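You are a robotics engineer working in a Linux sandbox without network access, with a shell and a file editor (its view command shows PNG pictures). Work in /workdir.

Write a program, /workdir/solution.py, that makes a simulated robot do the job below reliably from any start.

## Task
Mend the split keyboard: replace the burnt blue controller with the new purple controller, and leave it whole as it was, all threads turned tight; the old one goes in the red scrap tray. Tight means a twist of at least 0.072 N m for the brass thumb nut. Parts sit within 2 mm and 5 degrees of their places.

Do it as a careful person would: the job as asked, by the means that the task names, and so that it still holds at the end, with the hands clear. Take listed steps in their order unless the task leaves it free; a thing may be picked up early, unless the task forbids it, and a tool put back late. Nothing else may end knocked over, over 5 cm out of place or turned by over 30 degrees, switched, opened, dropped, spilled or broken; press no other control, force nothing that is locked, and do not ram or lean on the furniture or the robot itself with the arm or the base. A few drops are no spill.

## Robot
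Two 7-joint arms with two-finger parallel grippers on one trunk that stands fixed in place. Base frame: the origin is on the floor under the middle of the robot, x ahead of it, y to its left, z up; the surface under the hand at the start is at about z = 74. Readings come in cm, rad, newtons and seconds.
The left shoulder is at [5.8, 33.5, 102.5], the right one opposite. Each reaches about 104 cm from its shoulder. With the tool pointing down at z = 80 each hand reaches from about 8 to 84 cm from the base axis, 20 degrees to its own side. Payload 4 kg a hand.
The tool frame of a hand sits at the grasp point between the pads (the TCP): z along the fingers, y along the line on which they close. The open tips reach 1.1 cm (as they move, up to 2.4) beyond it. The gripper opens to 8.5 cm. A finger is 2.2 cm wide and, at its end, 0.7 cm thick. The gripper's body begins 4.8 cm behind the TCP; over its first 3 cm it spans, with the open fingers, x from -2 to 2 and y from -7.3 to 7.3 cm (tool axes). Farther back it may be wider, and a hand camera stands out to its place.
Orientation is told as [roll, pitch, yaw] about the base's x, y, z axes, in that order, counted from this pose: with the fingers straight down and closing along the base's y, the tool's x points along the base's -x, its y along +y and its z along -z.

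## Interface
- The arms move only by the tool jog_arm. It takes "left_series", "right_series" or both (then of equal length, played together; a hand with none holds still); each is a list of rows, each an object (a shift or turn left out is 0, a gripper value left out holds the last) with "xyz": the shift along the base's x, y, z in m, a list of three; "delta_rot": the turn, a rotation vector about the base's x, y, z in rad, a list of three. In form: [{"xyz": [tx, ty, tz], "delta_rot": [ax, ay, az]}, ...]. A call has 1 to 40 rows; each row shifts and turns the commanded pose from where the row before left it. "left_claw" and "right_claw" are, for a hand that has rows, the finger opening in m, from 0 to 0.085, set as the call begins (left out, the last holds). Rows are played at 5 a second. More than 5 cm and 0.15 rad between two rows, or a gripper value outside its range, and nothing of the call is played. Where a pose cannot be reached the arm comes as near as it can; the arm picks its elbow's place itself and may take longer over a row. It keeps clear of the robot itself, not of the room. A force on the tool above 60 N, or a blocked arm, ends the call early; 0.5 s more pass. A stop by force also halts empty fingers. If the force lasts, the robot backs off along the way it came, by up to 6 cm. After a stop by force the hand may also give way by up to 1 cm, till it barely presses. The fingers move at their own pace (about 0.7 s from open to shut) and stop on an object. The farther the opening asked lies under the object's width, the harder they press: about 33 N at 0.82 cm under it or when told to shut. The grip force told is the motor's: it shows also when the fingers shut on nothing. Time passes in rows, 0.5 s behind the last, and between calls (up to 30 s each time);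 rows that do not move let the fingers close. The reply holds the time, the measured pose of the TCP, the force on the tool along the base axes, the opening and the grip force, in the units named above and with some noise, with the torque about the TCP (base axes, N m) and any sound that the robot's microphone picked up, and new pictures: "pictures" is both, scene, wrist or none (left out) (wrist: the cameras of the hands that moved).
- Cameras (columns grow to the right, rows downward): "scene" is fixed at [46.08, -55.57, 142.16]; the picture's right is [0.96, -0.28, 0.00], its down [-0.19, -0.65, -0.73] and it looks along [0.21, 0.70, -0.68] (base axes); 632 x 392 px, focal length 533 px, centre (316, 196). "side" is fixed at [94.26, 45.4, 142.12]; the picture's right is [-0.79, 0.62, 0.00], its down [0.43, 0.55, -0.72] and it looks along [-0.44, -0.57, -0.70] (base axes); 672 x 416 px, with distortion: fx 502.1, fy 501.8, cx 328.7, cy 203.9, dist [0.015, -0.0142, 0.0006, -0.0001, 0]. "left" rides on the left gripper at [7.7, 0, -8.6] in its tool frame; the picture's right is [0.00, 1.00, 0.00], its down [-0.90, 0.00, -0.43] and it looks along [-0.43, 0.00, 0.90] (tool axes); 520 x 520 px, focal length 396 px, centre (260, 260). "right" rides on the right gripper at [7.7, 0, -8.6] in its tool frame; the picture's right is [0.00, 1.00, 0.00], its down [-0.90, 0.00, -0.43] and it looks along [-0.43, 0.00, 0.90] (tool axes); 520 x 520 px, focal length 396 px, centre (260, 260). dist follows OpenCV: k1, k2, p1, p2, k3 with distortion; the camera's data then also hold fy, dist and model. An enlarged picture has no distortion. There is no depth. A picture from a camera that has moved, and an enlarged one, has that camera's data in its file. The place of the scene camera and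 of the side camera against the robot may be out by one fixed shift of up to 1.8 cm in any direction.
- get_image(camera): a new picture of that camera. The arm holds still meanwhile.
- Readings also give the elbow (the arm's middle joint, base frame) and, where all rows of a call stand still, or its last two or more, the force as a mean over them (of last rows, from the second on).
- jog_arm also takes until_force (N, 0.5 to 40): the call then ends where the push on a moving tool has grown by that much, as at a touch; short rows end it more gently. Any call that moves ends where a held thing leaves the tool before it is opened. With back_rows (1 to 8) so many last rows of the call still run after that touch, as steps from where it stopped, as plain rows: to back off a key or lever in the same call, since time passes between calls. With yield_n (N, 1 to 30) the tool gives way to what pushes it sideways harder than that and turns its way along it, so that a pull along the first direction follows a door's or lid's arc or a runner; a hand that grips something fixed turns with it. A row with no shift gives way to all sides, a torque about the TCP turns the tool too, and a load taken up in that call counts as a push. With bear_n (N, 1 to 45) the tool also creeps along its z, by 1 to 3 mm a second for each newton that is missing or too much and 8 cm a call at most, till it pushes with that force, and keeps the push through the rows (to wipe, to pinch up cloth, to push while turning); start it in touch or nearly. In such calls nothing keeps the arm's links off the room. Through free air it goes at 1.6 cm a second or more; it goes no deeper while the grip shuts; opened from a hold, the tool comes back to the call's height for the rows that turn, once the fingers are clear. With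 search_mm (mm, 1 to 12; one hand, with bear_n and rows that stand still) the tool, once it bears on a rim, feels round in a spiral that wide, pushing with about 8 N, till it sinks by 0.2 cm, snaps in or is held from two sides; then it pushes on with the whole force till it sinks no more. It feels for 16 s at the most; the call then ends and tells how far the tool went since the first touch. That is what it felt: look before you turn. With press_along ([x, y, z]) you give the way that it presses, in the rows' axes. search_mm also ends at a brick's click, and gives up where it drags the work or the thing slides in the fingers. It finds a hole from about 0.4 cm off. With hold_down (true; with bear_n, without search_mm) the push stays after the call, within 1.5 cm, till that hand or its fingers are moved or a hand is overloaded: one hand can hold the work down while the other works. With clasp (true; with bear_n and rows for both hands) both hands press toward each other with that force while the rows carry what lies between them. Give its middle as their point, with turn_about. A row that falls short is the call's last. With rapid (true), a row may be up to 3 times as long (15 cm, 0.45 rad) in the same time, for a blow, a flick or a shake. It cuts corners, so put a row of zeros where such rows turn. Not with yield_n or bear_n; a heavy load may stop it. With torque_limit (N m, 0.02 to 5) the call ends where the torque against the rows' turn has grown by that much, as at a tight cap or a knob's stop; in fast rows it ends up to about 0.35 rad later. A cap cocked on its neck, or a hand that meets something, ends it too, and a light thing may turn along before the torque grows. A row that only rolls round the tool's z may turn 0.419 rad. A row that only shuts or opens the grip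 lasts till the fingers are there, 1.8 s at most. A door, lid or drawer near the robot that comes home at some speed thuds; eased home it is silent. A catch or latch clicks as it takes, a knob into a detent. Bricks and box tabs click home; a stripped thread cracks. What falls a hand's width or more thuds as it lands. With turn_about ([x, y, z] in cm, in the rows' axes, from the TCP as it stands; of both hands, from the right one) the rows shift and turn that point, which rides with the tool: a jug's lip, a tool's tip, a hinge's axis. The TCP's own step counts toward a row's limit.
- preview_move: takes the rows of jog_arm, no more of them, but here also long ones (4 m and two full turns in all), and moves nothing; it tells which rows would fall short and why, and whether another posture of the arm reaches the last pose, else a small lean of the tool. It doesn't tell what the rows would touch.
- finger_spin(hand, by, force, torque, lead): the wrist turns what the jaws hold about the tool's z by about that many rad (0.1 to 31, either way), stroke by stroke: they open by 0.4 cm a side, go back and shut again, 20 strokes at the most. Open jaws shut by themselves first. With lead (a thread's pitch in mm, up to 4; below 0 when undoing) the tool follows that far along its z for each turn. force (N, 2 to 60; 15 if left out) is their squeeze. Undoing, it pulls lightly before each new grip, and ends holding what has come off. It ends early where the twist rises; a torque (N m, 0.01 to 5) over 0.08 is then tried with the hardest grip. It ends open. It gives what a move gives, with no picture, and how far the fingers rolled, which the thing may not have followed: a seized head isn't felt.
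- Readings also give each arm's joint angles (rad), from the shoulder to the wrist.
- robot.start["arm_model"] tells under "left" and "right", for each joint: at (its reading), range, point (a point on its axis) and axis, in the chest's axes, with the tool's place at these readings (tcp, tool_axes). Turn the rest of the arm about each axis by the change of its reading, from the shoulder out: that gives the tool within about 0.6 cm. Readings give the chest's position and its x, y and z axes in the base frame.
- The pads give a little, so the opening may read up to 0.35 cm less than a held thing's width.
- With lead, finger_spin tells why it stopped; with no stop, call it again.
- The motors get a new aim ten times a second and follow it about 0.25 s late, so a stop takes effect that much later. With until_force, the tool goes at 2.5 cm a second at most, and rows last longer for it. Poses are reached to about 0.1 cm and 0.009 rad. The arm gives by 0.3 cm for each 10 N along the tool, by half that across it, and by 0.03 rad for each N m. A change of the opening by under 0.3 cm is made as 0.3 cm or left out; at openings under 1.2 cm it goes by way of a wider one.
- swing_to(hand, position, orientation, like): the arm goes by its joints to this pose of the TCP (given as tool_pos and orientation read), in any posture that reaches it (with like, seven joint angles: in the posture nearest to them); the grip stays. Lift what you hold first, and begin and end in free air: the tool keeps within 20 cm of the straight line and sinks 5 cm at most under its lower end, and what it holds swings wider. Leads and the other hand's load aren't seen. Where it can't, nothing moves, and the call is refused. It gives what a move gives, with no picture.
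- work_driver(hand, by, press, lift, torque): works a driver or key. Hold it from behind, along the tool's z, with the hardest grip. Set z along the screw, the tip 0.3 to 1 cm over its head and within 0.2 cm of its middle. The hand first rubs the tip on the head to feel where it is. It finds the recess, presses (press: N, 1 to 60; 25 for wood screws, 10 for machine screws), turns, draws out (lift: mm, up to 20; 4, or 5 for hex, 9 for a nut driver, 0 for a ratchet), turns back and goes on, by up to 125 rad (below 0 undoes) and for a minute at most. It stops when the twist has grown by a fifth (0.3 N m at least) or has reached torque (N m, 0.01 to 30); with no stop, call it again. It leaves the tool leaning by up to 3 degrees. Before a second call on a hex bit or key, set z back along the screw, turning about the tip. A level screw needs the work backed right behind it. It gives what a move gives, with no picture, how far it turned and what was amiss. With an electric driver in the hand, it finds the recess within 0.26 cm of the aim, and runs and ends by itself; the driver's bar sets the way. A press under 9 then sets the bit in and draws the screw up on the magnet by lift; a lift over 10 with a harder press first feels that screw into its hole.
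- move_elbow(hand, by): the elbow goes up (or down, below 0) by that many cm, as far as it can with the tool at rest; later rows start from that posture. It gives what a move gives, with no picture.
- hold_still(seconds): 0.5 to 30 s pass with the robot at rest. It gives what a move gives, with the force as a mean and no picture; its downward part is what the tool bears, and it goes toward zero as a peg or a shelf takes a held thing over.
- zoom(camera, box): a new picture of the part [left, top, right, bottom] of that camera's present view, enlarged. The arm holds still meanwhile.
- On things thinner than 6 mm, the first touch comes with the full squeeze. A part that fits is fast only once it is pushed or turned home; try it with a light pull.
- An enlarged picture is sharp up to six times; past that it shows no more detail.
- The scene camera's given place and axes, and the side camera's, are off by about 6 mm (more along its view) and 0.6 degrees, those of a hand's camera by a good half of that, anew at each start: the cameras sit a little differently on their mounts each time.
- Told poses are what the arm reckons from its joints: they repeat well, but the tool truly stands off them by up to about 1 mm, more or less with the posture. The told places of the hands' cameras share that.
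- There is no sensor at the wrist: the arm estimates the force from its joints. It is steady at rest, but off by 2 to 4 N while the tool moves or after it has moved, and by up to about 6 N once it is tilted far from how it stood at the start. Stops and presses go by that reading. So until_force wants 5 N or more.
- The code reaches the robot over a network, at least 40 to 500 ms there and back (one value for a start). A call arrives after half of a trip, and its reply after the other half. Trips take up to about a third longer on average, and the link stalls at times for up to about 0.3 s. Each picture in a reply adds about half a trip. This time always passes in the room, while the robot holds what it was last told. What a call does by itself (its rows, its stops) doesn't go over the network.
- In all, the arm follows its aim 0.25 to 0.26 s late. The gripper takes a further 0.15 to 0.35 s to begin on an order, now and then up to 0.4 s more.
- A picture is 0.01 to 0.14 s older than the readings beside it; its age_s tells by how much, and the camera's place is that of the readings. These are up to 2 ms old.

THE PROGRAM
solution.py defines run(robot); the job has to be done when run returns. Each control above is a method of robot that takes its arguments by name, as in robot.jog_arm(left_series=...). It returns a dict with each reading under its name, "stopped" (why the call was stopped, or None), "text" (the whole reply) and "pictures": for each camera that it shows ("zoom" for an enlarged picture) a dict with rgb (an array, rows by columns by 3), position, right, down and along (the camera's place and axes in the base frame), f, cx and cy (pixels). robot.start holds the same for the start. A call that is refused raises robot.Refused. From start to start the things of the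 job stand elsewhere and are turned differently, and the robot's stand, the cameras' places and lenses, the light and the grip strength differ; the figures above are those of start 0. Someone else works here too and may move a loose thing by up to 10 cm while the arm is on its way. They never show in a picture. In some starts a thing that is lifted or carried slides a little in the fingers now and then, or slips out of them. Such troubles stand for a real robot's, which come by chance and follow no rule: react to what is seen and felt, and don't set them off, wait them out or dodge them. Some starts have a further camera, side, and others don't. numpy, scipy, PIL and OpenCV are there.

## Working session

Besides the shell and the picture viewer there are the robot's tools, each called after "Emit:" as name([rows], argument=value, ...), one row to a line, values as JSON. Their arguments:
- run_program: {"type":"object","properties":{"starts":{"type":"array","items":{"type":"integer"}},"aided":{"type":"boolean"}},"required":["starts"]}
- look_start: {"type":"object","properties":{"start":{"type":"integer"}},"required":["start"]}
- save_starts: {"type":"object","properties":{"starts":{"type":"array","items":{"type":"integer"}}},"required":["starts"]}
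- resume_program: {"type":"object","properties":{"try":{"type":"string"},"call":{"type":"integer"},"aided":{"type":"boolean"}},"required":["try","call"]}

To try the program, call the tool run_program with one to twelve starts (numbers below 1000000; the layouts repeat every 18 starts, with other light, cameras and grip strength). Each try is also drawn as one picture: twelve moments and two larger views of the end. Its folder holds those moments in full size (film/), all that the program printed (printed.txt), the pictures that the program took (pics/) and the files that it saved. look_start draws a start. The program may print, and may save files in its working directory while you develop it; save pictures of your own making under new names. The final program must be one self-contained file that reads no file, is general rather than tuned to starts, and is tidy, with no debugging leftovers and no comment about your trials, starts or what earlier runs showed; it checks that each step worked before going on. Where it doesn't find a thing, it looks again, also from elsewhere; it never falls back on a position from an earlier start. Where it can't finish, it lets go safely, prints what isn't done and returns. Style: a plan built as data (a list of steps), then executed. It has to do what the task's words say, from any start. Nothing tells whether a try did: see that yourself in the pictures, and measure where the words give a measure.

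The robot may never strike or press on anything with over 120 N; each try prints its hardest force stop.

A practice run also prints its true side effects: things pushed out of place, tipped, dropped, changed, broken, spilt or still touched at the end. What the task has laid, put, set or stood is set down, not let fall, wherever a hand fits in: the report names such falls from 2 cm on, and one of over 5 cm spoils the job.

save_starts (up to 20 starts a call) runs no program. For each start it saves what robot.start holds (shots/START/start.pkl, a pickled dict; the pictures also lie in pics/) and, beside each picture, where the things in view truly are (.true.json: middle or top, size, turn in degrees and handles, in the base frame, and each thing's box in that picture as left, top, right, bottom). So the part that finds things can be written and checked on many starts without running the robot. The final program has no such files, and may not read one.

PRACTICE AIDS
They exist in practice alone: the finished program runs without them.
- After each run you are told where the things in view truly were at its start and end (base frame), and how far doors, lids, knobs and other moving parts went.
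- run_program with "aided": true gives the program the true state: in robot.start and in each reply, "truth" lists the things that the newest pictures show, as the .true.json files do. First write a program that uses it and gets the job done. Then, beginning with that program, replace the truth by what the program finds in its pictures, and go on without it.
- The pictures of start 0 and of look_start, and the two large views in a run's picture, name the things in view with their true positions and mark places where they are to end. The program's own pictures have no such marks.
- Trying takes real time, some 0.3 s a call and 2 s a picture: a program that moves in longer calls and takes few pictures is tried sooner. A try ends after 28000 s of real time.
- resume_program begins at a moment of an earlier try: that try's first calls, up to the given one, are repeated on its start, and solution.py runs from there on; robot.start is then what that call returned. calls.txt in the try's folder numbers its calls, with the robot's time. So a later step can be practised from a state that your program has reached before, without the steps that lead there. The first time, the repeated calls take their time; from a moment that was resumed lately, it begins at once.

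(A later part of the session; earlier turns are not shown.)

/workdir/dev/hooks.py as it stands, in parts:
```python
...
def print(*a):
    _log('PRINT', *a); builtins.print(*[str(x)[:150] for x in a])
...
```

Emit:
run_program(starts=[68,69,70,71,72,73,74,75,76,77,78,79])

```text
start 68: the program ran to its end; ended at 1047 s after 389 calls; force stops 0; side effects: none; picture: runs/036_start68/film.png
truly, at the start (base frame, cm): green acrylic guard middle [65.2, -10.2, 77.6], turned -90.0 degrees; new purple controller middle [61.9, -28.6, 75.0], turned -75.0 degrees; red display module middle [65.4, -10.2, 76.8], turned -90.0 degrees; brass thumb nut middle [68.4, -11.5, 78.3], turned -90.0 degrees; brass thumb nut middle [62.0, -8.9, 78.3], turned -90.0 degrees; burnt blue controller middle [66.0, -10.2, 75.9], turned -90.0 degrees; scrap top [67.9, 11.8, 74.4], turned -124.0 degrees; beige spares tray middle [66.8, -33.5, 74.6], turned -75.0 degrees; split keyboard half middle [64.0, -5.0, 76.3], turned -90.0 degrees; red scrap tray middle [67.9, 11.8, 75.1], turned -124.0 degrees
truly, at the end (base frame, cm): green acrylic guard middle [65.3, -10.3, 77.6], turned -90.0 degrees; new purple controller middle [66.0, -10.3, 75.8], turned -90.0 degrees; red display module middle [65.4, -10.3, 76.8], turned -90.0 degrees; brass thumb nut middle [68.4, -11.6, 78.3], turned -54.0 degrees; brass thumb nut middle [62.0, -9.0, 78.3], turned -52.0 degrees; burnt blue controller middle [67.1, 11.4, 75.0], turned -54.0 degrees; scrap top [67.9, 11.8, 74.4], turned -124.0 degrees; split keyboard half middle [64.0, -5.1, 76.3], turned -90.0 degrees; beige spares tray middle [66.8, -33.5, 74.6], turned -75.0 degrees
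The keyboard is mended.

start 69: the program ran to its end; ended at 1044 s after 390 calls; force stops 0; side effects: none; picture: runs/036_start69/film.png
truly, at the start (base frame, cm): green acrylic guard middle [65.2, -10.2, 77.6], turned -90.0 degrees; new purple controller middle [62.1, -27.5, 75.0], turned -111.0 degrees; red display module middle [65.4, -10.2, 76.8], turned -90.0 degrees; brass thumb nut middle [68.4, -11.5, 78.3], turned -90.0 degrees; brass thumb nut middle [62.0, -8.9, 78.3], turned -90.0 degrees; burnt blue controller middle [66.0, -10.2, 75.9], turned -90.0 degrees; scrap top [60.9, 15.5, 74.4], turned -76.0 degrees; red scrap tray middle [60.9, 15.5, 75.1], turned -76.0 degrees; beige spares tray middle [63.2, -34.4, 74.6], turned -111.0 degrees; split keyboard half middle [64.0, -5.0, 76.3], turned -90.0 degrees; yellow duster middle [64.3, 45.6, 76.7], its own corners [[66.1, 41.4, 74.5], [75.8, 45.3, 74.5], [68.3, 39.2, 74.5], [53.0, 46.2, 74.1]], 25% lying open; blue cloth basket middle [68.0, 46.0, 75.7], turned -90.0 degrees
truly, at the end (base frame, cm): green acrylic guard middle [65.5, -10.1, 77.6], turned -89.0 degrees; new purple controller middle [66.2, -10.2, 75.8], turned -89.0 degrees; red display module middle [65.6, -10.2, 76.8], turned -89.0 degrees; brass thumb nut middle [68.6, -11.4, 78.3], turned -79.0 degrees; brass thumb nut middle [62.2, -9.0, 78.3], turned -22.0 degrees; burnt blue controller middle [60.2, 14.8, 75.0], turned -48.0 degrees; scrap top [60.9, 15.5, 74.4], turned -76.0 degrees; beige spares tray middle [63.2, -34.4, 74.6], turned -111.0 degrees; split keyboard half middle [64.1, -5.0, 76.3], turned -89.0 degrees
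The keyboard is mended.

start 70: the program ran to its end; ended at 1155 s after 403 calls; force stops 0; side effects: none; picture: runs/036_start70/film.png
truly, at the start (base frame, cm): green acrylic guard middle [60.2, -0.2, 77.6], turned -90.0 degrees; new purple controller middle [57.4, -13.8, 75.0], turned -106.0 degrees; red display module middle [60.4, -0.2, 76.8], turned -90.0 degrees; brass thumb nut middle [63.4, -1.5, 78.3], turned -90.0 degrees; brass thumb nut middle [57.0, 1.1, 78.3], turned -90.0 degrees; burnt blue controller middle [61.0, -0.2, 75.9], turned -90.0 degrees; scrap top [56.5, 23.7, 74.4], turned -67.0 degrees; beige spares tray middle [59.2, -20.6, 74.6], turned -106.0 degrees; red scrap tray middle [56.5, 23.7, 75.1], turned -67.0 degrees; split keyboard half middle [59.0, 5.0, 76.3], turned -90.0 degrees; yellow duster middle [59.3, 55.7, 76.7], its own corners [[61.0, 51.5, 74.5], [70.8, 55.3, 74.5], [63.3, 49.2, 74.5], [48.0, 56.3, 74.1]], 25% lying open; blue cloth basket middle [63.0, 56.0, 75.7], turned -90.0 degrees
truly, at the end (base frame, cm): green acrylic guard middle [60.2, -0.1, 77.6], turned -90.0 degrees; new purple controller middle [61.0, -0.2, 75.9], turned -90.0 degrees; red display module middle [60.4, -0.2, 76.8], turned -90.0 degrees; brass thumb nut middle [63.4, -1.5, 78.3], turned -106.0 degrees; brass thumb nut middle [57.0, 1.1, 78.3], turned -112.0 degrees; burnt blue controller middle [56.1, 23.1, 75.0], turned -42.0 degrees; scrap top [56.5, 23.7, 74.4], turned -67.0 degrees; beige spares tray middle [59.2, -20.6, 74.6], turned -106.0 degrees; split keyboard half middle [59.0, 5.0, 76.3], turned -90.0 degrees; yellow duster middle [59.3, 55.7, 76.7], its own corners [[61.0, 51.5, 74.5],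 [70.8, 55.3, 74.5], [63.3, 49.2, 74.5], [48.0, 56.3, 74.1]], 25% lying open
take off the guard: the move was stopped: stopped in row 14 (right hand): the held thing left the tool; the commanded pose is now the measured one
The keyboard is mended.

start 71: the program ran to its end; ended at 1067 s after 395 calls; force stops 0; side effects: none; picture: runs/036_start71/film.png
truly, at the start (base frame, cm): green acrylic guard middle [55.2, -0.2, 77.6], turned -90.0 degrees; new purple controller middle [55.8, -12.9, 75.0], turned -103.0 degrees; red display module middle [55.4, -0.2, 76.8], turned -90.0 degrees; brass thumb nut middle [58.4, -1.5, 78.3], turned -90.0 degrees; brass thumb nut middle [52.0, 1.1, 78.3], turned -90.0 degrees; burnt blue controller middle [56.0, -0.2, 75.9], turned -90.0 degrees; scrap top [56.9, 26.0, 74.4], turned -113.0 degrees; beige spares tray middle [57.8, -19.5, 74.6], turned -103.0 degrees; red scrap tray middle [56.9, 26.0, 75.1], turned -113.0 degrees; split keyboard half middle [54.0, 5.0, 76.3], turned -90.0 degrees; yellow duster middle [54.3, 55.6, 76.7], its own corners [[56.1, 51.4, 74.5], [65.8, 55.3, 74.5], [58.3, 49.2, 74.5], [43.0, 56.2, 74.1]], 25% lying open; blue cloth basket middle [58.0, 56.0, 75.7], turned -90.0 degrees; split keyboard leaflet middle [85.1, 5.8, 87.3], turned -95.0 degrees
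truly, at the end (base frame, cm): green acrylic guard middle [55.2, -0.2, 77.6], turned -90.0 degrees; new purple controller middle [56.0, -0.2, 75.9], turned -90.0 degrees; red display module middle [55.4, -0.2, 76.8], turned -90.0 degrees; brass thumb nut middle [58.4, -1.5, 78.3], turned -81.0 degrees; brass thumb nut middle [52.0, 1.1, 78.3], turned -101.0 degrees; burnt blue controller middle [56.4, 25.4, 75.0], turned -41.0 degrees; scrap top [56.9, 26.1, 74.4], turned -113.0 degrees; beige spares tray middle [57.8, -19.5, 74.6], turned -103.0 degrees; split keyboard half middle [54.0, 5.0, 76.3], turned -90.0 degrees; yellow duster middle [54.3, 55.6, 76.7], its own corners [[56.1, 51.4, 74.5], [65.8, 55.3, 74.5], [58.3, 49.2, 74.5], [43.0, 56.2, 74.1]], 25% lying open
The keyboard is mended.

start 72: the program ran to its end; ended at 1076 s after 385 calls; force stops 0; side effects: none; picture: runs/036_start72/film.png
truly, at the start (base frame, cm): green acrylic guard middle [65.2, -5.2, 77.6], turned -90.0 degrees; new purple controller middle [64.1, -19.3, 75.0], turned -95.0 degrees; red display module middle [65.4, -5.2, 76.8], turned -90.0 degrees; brass thumb nut middle [68.4, -6.5, 78.3], turned -90.0 degrees; brass thumb nut middle [62.0, -3.9, 78.3], turned -90.0 degrees; burnt blue controller middle [66.0, -5.2, 75.9], turned -90.0 degrees; scrap top [60.5, 18.2, 74.4], turned -58.0 degrees; beige spares tray middle [67.1, -25.6, 74.6], turned -95.0 degrees; split keyboard half middle [64.0, 0.0, 76.3], turned -90.0 degrees; red scrap tray middle [60.5, 18.2, 75.1], turned -58.0 degrees
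truly, at the end (base frame, cm): green acrylic guard middle [65.1, -5.1, 77.6], turned -91.0 degrees; new purple controller middle [65.9, -5.2, 75.9], turned -91.0 degrees; red display module middle [65.3, -5.2, 76.8], turned -90.0 degrees; brass thumb nut middle [68.3, -6.5, 78.3], turned -78.0 degrees; brass thumb nut middle [61.9, -3.9, 78.3], turned -89.0 degrees; burnt blue controller middle [59.9, 17.6, 75.0], turned -46.0 degrees; scrap top [60.5, 18.2, 74.4], turned -58.0 degrees; beige spares tray middle [67.1, -25.6, 74.6], turned -95.0 degrees; split keyboard half middle [63.9, 0.0, 76.3], turned -91.0 degrees
The keyboard is mended.

start 73: the program ran to its end; ended at 1217 s after 393 calls; force stops 0; side effects: none; picture: runs/036_start73/film.png
truly, at the start (base frame, cm): green acrylic guard middle [70.2, -10.2, 77.6], turned -90.0 degrees; new purple controller middle [67.1, -19.8, 75.0], turned -94.0 degrees; red display module middle [70.4, -10.2, 76.8], turned -90.0 degrees; brass thumb nut middle [73.4, -11.5, 78.3], turned -90.0 degrees; brass thumb nut middle [67.0, -8.9, 78.3], turned -90.0 degrees; burnt blue controller middle [71.0, -10.2, 75.9], turned -90.0 degrees; scrap top [62.6, 11.7, 74.4], turned -112.0 degrees; red scrap tray middle [62.6, 11.7, 75.1], turned -112.0 degrees; split keyboard half middle [69.0, -5.0, 76.3], turned -90.0 degrees; beige spares tray middle [70.1, -26.1, 74.6], turned -94.0 degrees
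truly, at the end (base frame, cm): green acrylic guard middle [70.4, -10.1, 77.6], turned -89.0 degrees; new purple controller middle [71.2, -10.2, 75.9], turned -89.0 degrees; red display module middle [70.5, -10.2, 76.8], turned -89.0 degrees; brass thumb nut middle [73.5, -11.4, 78.3], turned -75.0 degrees; brass thumb nut middle [67.1, -8.9, 78.3], turned -81.0 degrees; burnt blue controller middle [61.9, 11.1, 75.0], turned -52.0 degrees; scrap top [62.6, 11.7, 74.4], turned -112.0 degrees; beige spares tray middle [70.1, -26.1, 74.6], turned -94.0 degrees; split keyboard half middle [69.1, -5.0, 76.3], turned -89.0 degrees
The keyboard is mended.

start 74: the program ran to its end; ended at 1059 s after 379 calls; force stops 0; side effects: none; picture: runs/036_start74/film.png
truly, at the start (base frame, cm): green acrylic guard middle [55.2, -0.2, 77.6], turned -90.0 degrees; new purple controller middle [55.8, -10.7, 75.0], turned -106.0 degrees; red display module middle [55.4, -0.2, 76.8], turned -90.0 degrees; brass thumb nut middle [58.4, -1.5, 78.3], turned -90.0 degrees; brass thumb nut middle [52.0, 1.1, 78.3], turned -90.0 degrees; burnt blue controller middle [56.0, -0.2, 75.9], turned -90.0 degrees; scrap top [54.9, 28.1, 74.4], turned -80.0 degrees; red scrap tray middle [54.9, 28.1, 75.1], turned -80.0 degrees; beige spares tray middle [57.4, -17.4, 74.6], turned -106.0 degrees; yellow duster middle [54.3, 55.7, 76.7], its own corners [[56.0, 51.5, 74.5], [65.8, 55.3, 74.5], [58.3, 49.2, 74.5], [43.0, 56.3, 74.1]], 25% lying open; split keyboard half middle [54.0, 5.0, 76.3], turned -90.0 degrees; blue cloth basket middle [58.0, 56.0, 75.7], turned -90.0 degrees; split keyboard leaflet middle [83.6, 4.9, 87.3], turned -91.0 degrees
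truly, at the end (base frame, cm): green acrylic guard middle [55.3, -0.2, 77.6], turned -90.0 degrees; new purple controller middle [56.1, -0.2, 75.9], turned -90.0 degrees; red display module middle [55.5, -0.2, 76.8], turned -90.0 degrees; brass thumb nut middle [58.5, -1.5, 78.3], turned -99.0 degrees; brass thumb nut middle [52.1, 1.1, 78.3], turned -104.0 degrees; burnt blue controller middle [54.4, 27.5, 75.0], turned -38.0 degrees; scrap top [54.9, 28.1, 74.4], turned -80.0 degrees; beige spares tray middle [57.4, -17.4, 74.6], turned -106.0 degrees; split keyboard half middle [54.1, 5.0, 76.3], turned -90.0 degrees; yellow duster middle [54.3, 55.7, 76.7], its own corners [[56.0, 51.5, 74.5], [65.8, 55.3, 74.5], [58.3, 49.2, 74.5], [43.0, 56.3, 74.1]], 25% lying open
The keyboard is mended.

start 75: the program ran to its end; ended at 1028 s after 387 calls; force stops 0; side effects: none; picture: runs/036_start75/film.png
truly, at the start (base frame, cm): green acrylic guard middle [60.2, -5.2, 77.6], turned -90.0 degrees; new purple controller middle [58.8, -18.7, 75.0], turned -96.0 degrees; red display module middle [60.4, -5.2, 76.8], turned -90.0 degrees; brass thumb nut middle [63.4, -6.5, 78.3], turned -90.0 degrees; brass thumb nut middle [57.0, -3.9, 78.3], turned -90.0 degrees; burnt blue controller middle [61.0, -5.2, 75.9], turned -90.0 degrees; scrap top [62.0, 19.3, 74.4], turned -69.0 degrees; red scrap tray middle [62.0, 19.3, 75.1], turned -69.0 degrees; beige spares tray middle [61.5, -25.0, 74.6], turned -96.0 degrees; split keyboard half middle [59.0, 0.0, 76.3], turned -90.0 degrees; yellow duster middle [59.3, 50.7, 76.7], its own corners [[61.0, 46.5, 74.5], [70.8, 50.3, 74.5], [63.3, 44.2, 74.5], [48.0, 51.3, 74.1]], 25% lying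 open; blue cloth basket middle [63.0, 51.0, 75.7], turned -90.0 degrees
truly, at the end (base frame, cm): green acrylic guard middle [59.8, -5.5, 77.6], turned -91.0 degrees; new purple controller middle [60.6, -5.5, 75.8], turned -91.0 degrees; red display module middle [60.0, -5.5, 76.8], turned -91.0 degrees; brass thumb nut middle [63.0, -6.9, 78.3], turned -83.0 degrees; brass thumb nut middle [56.7, -4.1, 78.3], turned -88.0 degrees; burnt blue controller middle [61.4, 18.8, 75.0], turned -47.0 degrees; scrap top [62.0, 19.4, 74.4], turned -69.0 degrees; beige spares tray middle [61.6, -25.0, 74.6], turned -96.0 degrees; split keyboard half middle [58.8, -0.3, 76.3], turned -91.0 degrees; yellow duster middle [59.3, 50.7, 76.7], its own corners [[61.0, 46.5, 74.5], [70.8, 50.3, 74.5], [63.3, 44.2, 74.5], [48.0, 51.3, 74.1]], 25% lying open
The keyboard is mended.

start 76: the program ran to its end; ended at 1133 s after 387 calls; force stops 0; side effects: none; picture: runs/036_start76/film.png
truly, at the start (base frame, cm): green acrylic guard middle [60.2, -5.2, 77.6], turned -90.0 degrees; new purple controller middle [57.6, -22.9, 75.0], turned -85.0 degrees; red display module middle [60.4, -5.2, 76.8], turned -90.0 degrees; brass thumb nut middle [63.4, -6.5, 78.3], turned -90.0 degrees; brass thumb nut middle [57.0, -3.9, 78.3], turned -90.0 degrees; burnt blue controller middle [61.0, -5.2, 75.9], turned -90.0 degrees; scrap top [61.2, 22.7, 74.4], turned -102.0 degrees; red scrap tray middle [61.2, 22.7, 75.1], turned -102.0 degrees; split keyboard half middle [59.0, 0.0, 76.3], turned -90.0 degrees; yellow duster middle [59.3, 50.6, 76.7], its own corners [[61.1, 46.4, 74.5], [70.8, 50.3, 74.5], [63.3, 44.2, 74.5], [48.0, 51.2, 74.1]], 25%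 lying open; beige spares tray middle [61.6, -28.6, 74.6], turned -85.0 degrees; blue cloth basket middle [63.0, 51.0, 75.7], turned -90.0 degrees
truly, at the end (base frame, cm): green acrylic guard middle [60.0, -5.3, 77.6], turned -91.0 degrees; new purple controller middle [60.8, -5.4, 75.9], turned -91.0 degrees; red display module middle [60.2, -5.4, 76.8], turned -91.0 degrees; brass thumb nut middle [63.1, -6.7, 78.3], turned -67.0 degrees; brass thumb nut middle [56.8, -4.0, 78.3], turned -66.0 degrees; burnt blue controller middle [60.8, 22.3, 75.0], turned -45.0 degrees; scrap top [61.2, 22.8, 74.4], turned -102.0 degrees; beige spares tray middle [61.6, -28.6, 74.6], turned -85.0 degrees; split keyboard half middle [58.9, -0.1, 76.3], turned -91.0 degrees; yellow duster middle [59.3, 50.6, 76.7], its own corners [[61.1, 46.4, 74.5], [70.8, 50.3, 74.5], [63.3, 44.2, 74.5], [48.0, 51.2, 74.1]], 25% lying open
The keyboard is mended.

start 77: the program ran to its end; ended at 1176 s after 389 calls; force stops 0; side effects: none; picture: runs/036_start77/film.png
truly, at the start (base frame, cm): green acrylic guard middle [65.2, -5.2, 77.6], turned -90.0 degrees; new purple controller middle [63.1, -22.9, 75.0], turned -101.0 degrees; red display module middle [65.4, -5.2, 76.8], turned -90.0 degrees; brass thumb nut middle [68.4, -6.5, 78.3], turned -90.0 degrees; brass thumb nut middle [62.0, -3.9, 78.3], turned -90.0 degrees; burnt blue controller middle [66.0, -5.2, 75.9], turned -90.0 degrees; scrap top [58.8, 18.9, 74.4], turned -112.0 degrees; red scrap tray middle [58.8, 18.9, 75.1], turned -112.0 degrees; split keyboard half middle [64.0, 0.0, 76.3], turned -90.0 degrees; beige spares tray middle [65.4, -29.5, 74.6], turned -101.0 degrees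; yellow duster middle [64.3, 50.7, 76.7], its own corners [[66.0, 46.5, 74.5], [75.8, 50.3, 74.5], [68.3, 44.2, 74.5], [53.0, 51.3, 74.1]], 25% lying open; blue cloth basket middle [68.0, 51.0, 75.7], turned -90.0 degrees
truly, at the end (base frame, cm): green acrylic guard middle [65.3, -5.1, 77.6], turned -90.0 degrees; new purple controller middle [66.1, -5.2, 75.9], turned -90.0 degrees; red display module middle [65.4, -5.2, 76.8], turned -89.0 degrees; brass thumb nut middle [68.5, -6.4, 78.3], turned -82.0 degrees; brass thumb nut middle [62.0, -3.9, 78.3], turned -83.0 degrees; burnt blue controller middle [58.2, 18.5, 75.0], turned -46.0 degrees; scrap top [58.8, 18.9, 74.4], turned -112.0 degrees; beige spares tray middle [65.4, -29.5, 74.6], turned -101.0 degrees; split keyboard half middle [64.0, 0.0, 76.3], turned -90.0 degrees
The keyboard is mended.

start 78: the program ran to its end; ended at 1048 s after 381 calls; force stops 0; side effects: none; picture: runs/036_start78/film.png
truly, at the start (base frame, cm): green acrylic guard middle [60.2, -5.2, 77.6], turned -90.0 degrees; new purple controller middle [58.4, -19.1, 75.0], turned -89.0 degrees; red display module middle [60.4, -5.2, 76.8], turned -90.0 degrees; brass thumb nut middle [63.4, -6.5, 78.3], turned -90.0 degrees; brass thumb nut middle [57.0, -3.9, 78.3], turned -90.0 degrees; burnt blue controller middle [61.0, -5.2, 75.9], turned -90.0 degrees; scrap top [60.1, 18.1, 74.4], turned -119.0 degrees; red scrap tray middle [60.1, 18.1, 75.1], turned -119.0 degrees; split keyboard half middle [59.0, 0.0, 76.3], turned -90.0 degrees; beige spares tray middle [62.0, -25.1, 74.6], turned -89.0 degrees; split keyboard leaflet middle [89.2, 4.1, 87.3], turned -92.0 degrees; yellow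 duster middle [59.3, 50.7, 76.7], its own corners [[61.0, 46.5, 74.5], [70.8, 50.3, 74.5], [63.3, 44.2, 74.5], [48.0, 51.3, 74.1]], 25% lying open; blue cloth basket middle [63.0, 51.0, 75.7], turned -90.0 degrees
truly, at the end (base frame, cm): green acrylic guard middle [60.4, -5.4, 77.6], turned -89.0 degrees; new purple controller middle [61.2, -5.3, 75.9], turned -89.0 degrees; red display module middle [60.6, -5.4, 76.8], turned -89.0 degrees; brass thumb nut middle [63.6, -6.6, 78.3], turned -80.0 degrees; brass thumb nut middle [57.2, -4.1, 78.3], turned -80.0 degrees; burnt blue controller middle [59.5, 17.6, 75.0], turned -47.0 degrees; scrap top [60.2, 18.2, 74.4], turned -119.0 degrees; beige spares tray middle [62.0, -25.1, 74.6], turned -89.0 degrees; split keyboard half middle [59.2, -0.2, 76.3], turned -89.0 degrees; yellow duster middle [59.3, 50.7, 76.7], its own corners [[61.0, 46.5, 74.5], [70.8, 50.3, 74.5], [63.3, 44.2, 74.5], [48.0, 51.3, 74.1]], 25% lying open
The keyboard is mended.

start 79: the program ran to its end; ended at 1175 s after 403 calls; force stops 0; side effects: none; picture: runs/036_start79/film.png
truly, at the start (base frame, cm): green acrylic guard middle [65.2, 4.8, 77.6], turned -90.0 degrees; new purple controller middle [62.7, -10.5, 75.0], turned -117.0 degrees; red display module middle [65.4, 4.8, 76.8], turned -90.0 degrees; brass thumb nut middle [68.4, 3.5, 78.3], turned -90.0 degrees; brass thumb nut middle [62.0, 6.1, 78.3], turned -90.0 degrees; burnt blue controller middle [66.0, 4.8, 75.9], turned -90.0 degrees; scrap top [64.5, 32.6, 74.4], turned -99.0 degrees; beige spares tray middle [63.1, -17.4, 74.6], turned -117.0 degrees; red scrap tray middle [64.5, 32.6, 75.1], turned -99.0 degrees; split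 keyboard half middle [64.0, 10.0, 76.3], turned -90.0 degrees
truly, at the end (base frame, cm): green acrylic guard middle [65.1, 4.8, 77.6], turned -90.0 degrees; new purple controller middle [66.0, 4.8, 75.9], turned -90.0 degrees; red display module middle [65.3, 4.7, 76.8], turned -92.0 degrees; brass thumb nut middle [68.3, 3.4, 78.3], turned -108.0 degrees; brass thumb nut middle [62.0, 6.1, 78.3], turned -126.0 degrees; burnt blue controller middle [64.3, 32.6, 75.0], turned -42.0 degrees; scrap top [64.5, 32.7, 74.4], turned -99.0 degrees; split keyboard half middle [64.0, 10.0, 76.3], turned -90.0 degrees; split keyboard leaflet middle [93.5, 4.2, 87.3], turned -103.0 degrees; beige spares tray middle [63.1, -17.4, 74.6], turned -117.0 degrees; red scrap tray middle [64.5, 32.7, 75.1], turned -99.0 degrees
The keyboard is mended.
```

```bash
cd /workdir && md5sum solution.py runs/034_start56/solution.py runs/036_start79/solution.py && for r in runs/036_*; do echo -n "${r#runs/036_}:$(grep -c finger_spin $r/calls.txt) "; done; echo; cat runs/03[46]_*/printed.txt | sort | uniq -c | cut -c1-140; ls runs/036_start70/pics | tail -8; python - <<'EOF'
import glob,cv2,numpy as np
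ims=[]
for r in sorted(glob.glob('/workdir/runs/036_start*')):
    f=sorted(p for p in glob.glob(r+'/pics/*right*') if p.endswith(('.png','.jpg')))[-1]
    im=cv2.imread(f)[90:450,80:440]; im=cv2.resize(im,(330,330),interpolation=cv2.INTER_AREA)
    cv2.putText(im,r[-2:],(5,22),0,0.8,(0,255,255),2); ims.append(im)
cv2.imwrite('/tmp/ends.png',np.vstack([np.hstack(ims[i:i+4]) for i in (0,4,8)])); print('ok',len(ims))
EOF
grep -nE "^\s*#|  # " solution.py | cut -c1-150
```

```text
067689ae23f5da8ddeda31e0921e7f41  solution.py
067689ae23f5da8ddeda31e0921e7f41  runs/034_start56/solution.py
067689ae23f5da8ddeda31e0921e7f41  runs/036_start79/solution.py
start68:4 start69:4 start70:4 start71:4 start72:4 start73:4 start74:4 start75:4 start76:4 start77:4 start78:4 start79:4 
     24 The keyboard is mended.
      1 take off the guard: the move was stopped: stopped in row 14 (right hand): the held thing left the tool; the commanded pose is now th
429_right.json
429_right.png
430_zoom.json
430_zoom.png
454_right.json
454_right.png
455_zoom.json
455_zoom.png
ok 12
15:# ---------------------------------------------------------------- poses (4 x 4, cm and rad)
85:# ---------------------------------------------------------------- pictures
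87:# Hue from, hue to (degrees in the plane of log R/G and log B/G), least saturation, least brightness.
154:# ---------------------------------------------------------------- edge models and their fit
155:# An edge sample is a row of: place (3), direction (3), tone (3), wall (1). Seen from above, the
156:# tone (weights on R, G, B) is stronger to the left of the direction. Where the wall below an edge
157:# faces the camera, the outline runs along the wall's foot.
259:# ---------------------------------------------------------------- solid models and their fit
260:# A solid is a pair: points that span it, and its look. A part's solids are listed from the bottom up.
371:# ---------------------------------------------------------------- the things of the job
372:# The keyboard's axes have their origin on the table, midway between the studs; x runs toward the
373:# USB end, y toward the keys. A part's origin is the middle of its top face (of its circuit board).
482:    patch: np.ndarray       # the patch's pose in the thing's axes, x along its length
484:    least_share: float      # of its edges that have to be met
494:    size: tuple             # length, width and thickness of the body that the fingers take
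495:    symmetry: int           # how many turns about z leave it as it was
496:    grip_at: tuple          # x of the fingers' middle, depth of the fingertips under the origin
497:    seat: np.ndarray        # its place in the keyboard's axes
498:    spot: np.ndarray        # where it waits, in the spares tray's axes
611:# ---------------------------------------------------------------- the hand and its camera
852:# ---------------------------------------------------------------- room for the hand, and grasps
855:PLAY_AND_MARGIN = {1.15: 0.3, 0.7: 0.1}     # how much wider than a part the fingers open: the room kept round them
897:    frame: np.ndarray       # the part's pose
898:    hand: np.ndarray        # the hand's pose on it
899:    span: float             # how far apart the fingers stand on the part
997:# ---------------------------------------------------------------- the job
1008:LEANING_YAWS = (-0.8, -1.85)    # from the arm's line, for a hand that leans back or forward: they keep the wrist bent
1020:        self.loose = {NEW_CONTROLLER: NEW_CONTROLLER.spot}  # part off its seat: its pose in the spares tray's axes
1021:        self.first_rise = {}                # part: how high it seemed to stand before it was taken off
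1022:        self.misses = []                    # hand poses at which the fingers got nothing
1023:        self.held = self.grip = self.span = None    # the part in the fingers, its pose in the hand, their gap
1044:    # ------------------------------------------------------------ getting about
1076:    # ------------------------------------------------------------ looking
1195:    # ------------------------------------------------------------ taking
1261:    # ------------------------------------------------------------ letting go
1297:    # ------------------------------------------------------------ threads
1343:    # ------------------------------------------------------------ mounting
1374:    # ------------------------------------------------------------ the steps of the plan
1455:    # ------------------------------------------------------------ after trouble
1479:# What is to be done, the step that does it, and the parts that it is done with.
```

View /tmp/ends.png

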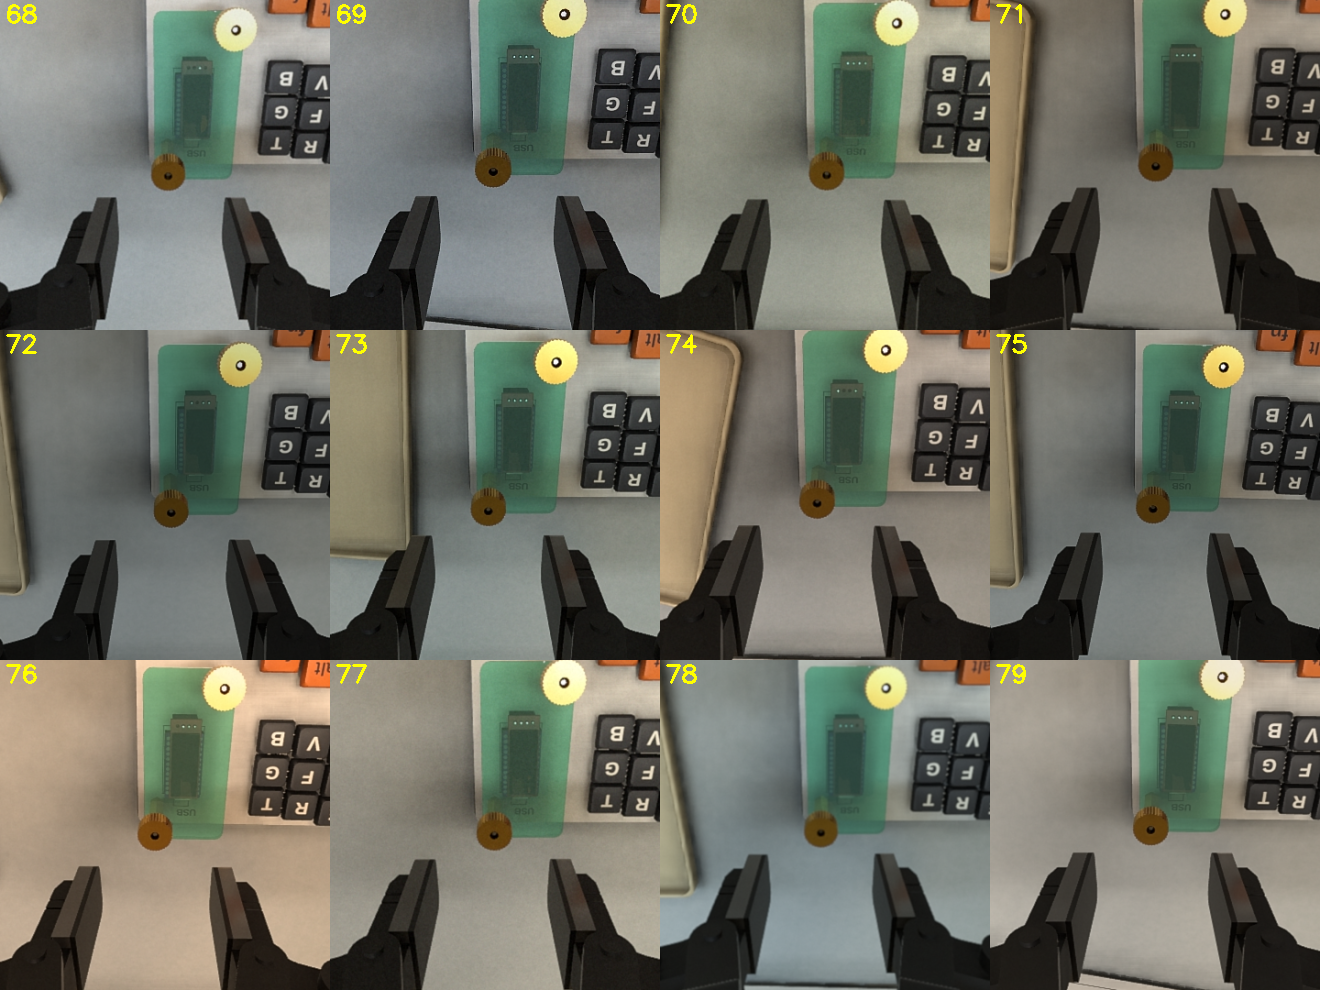

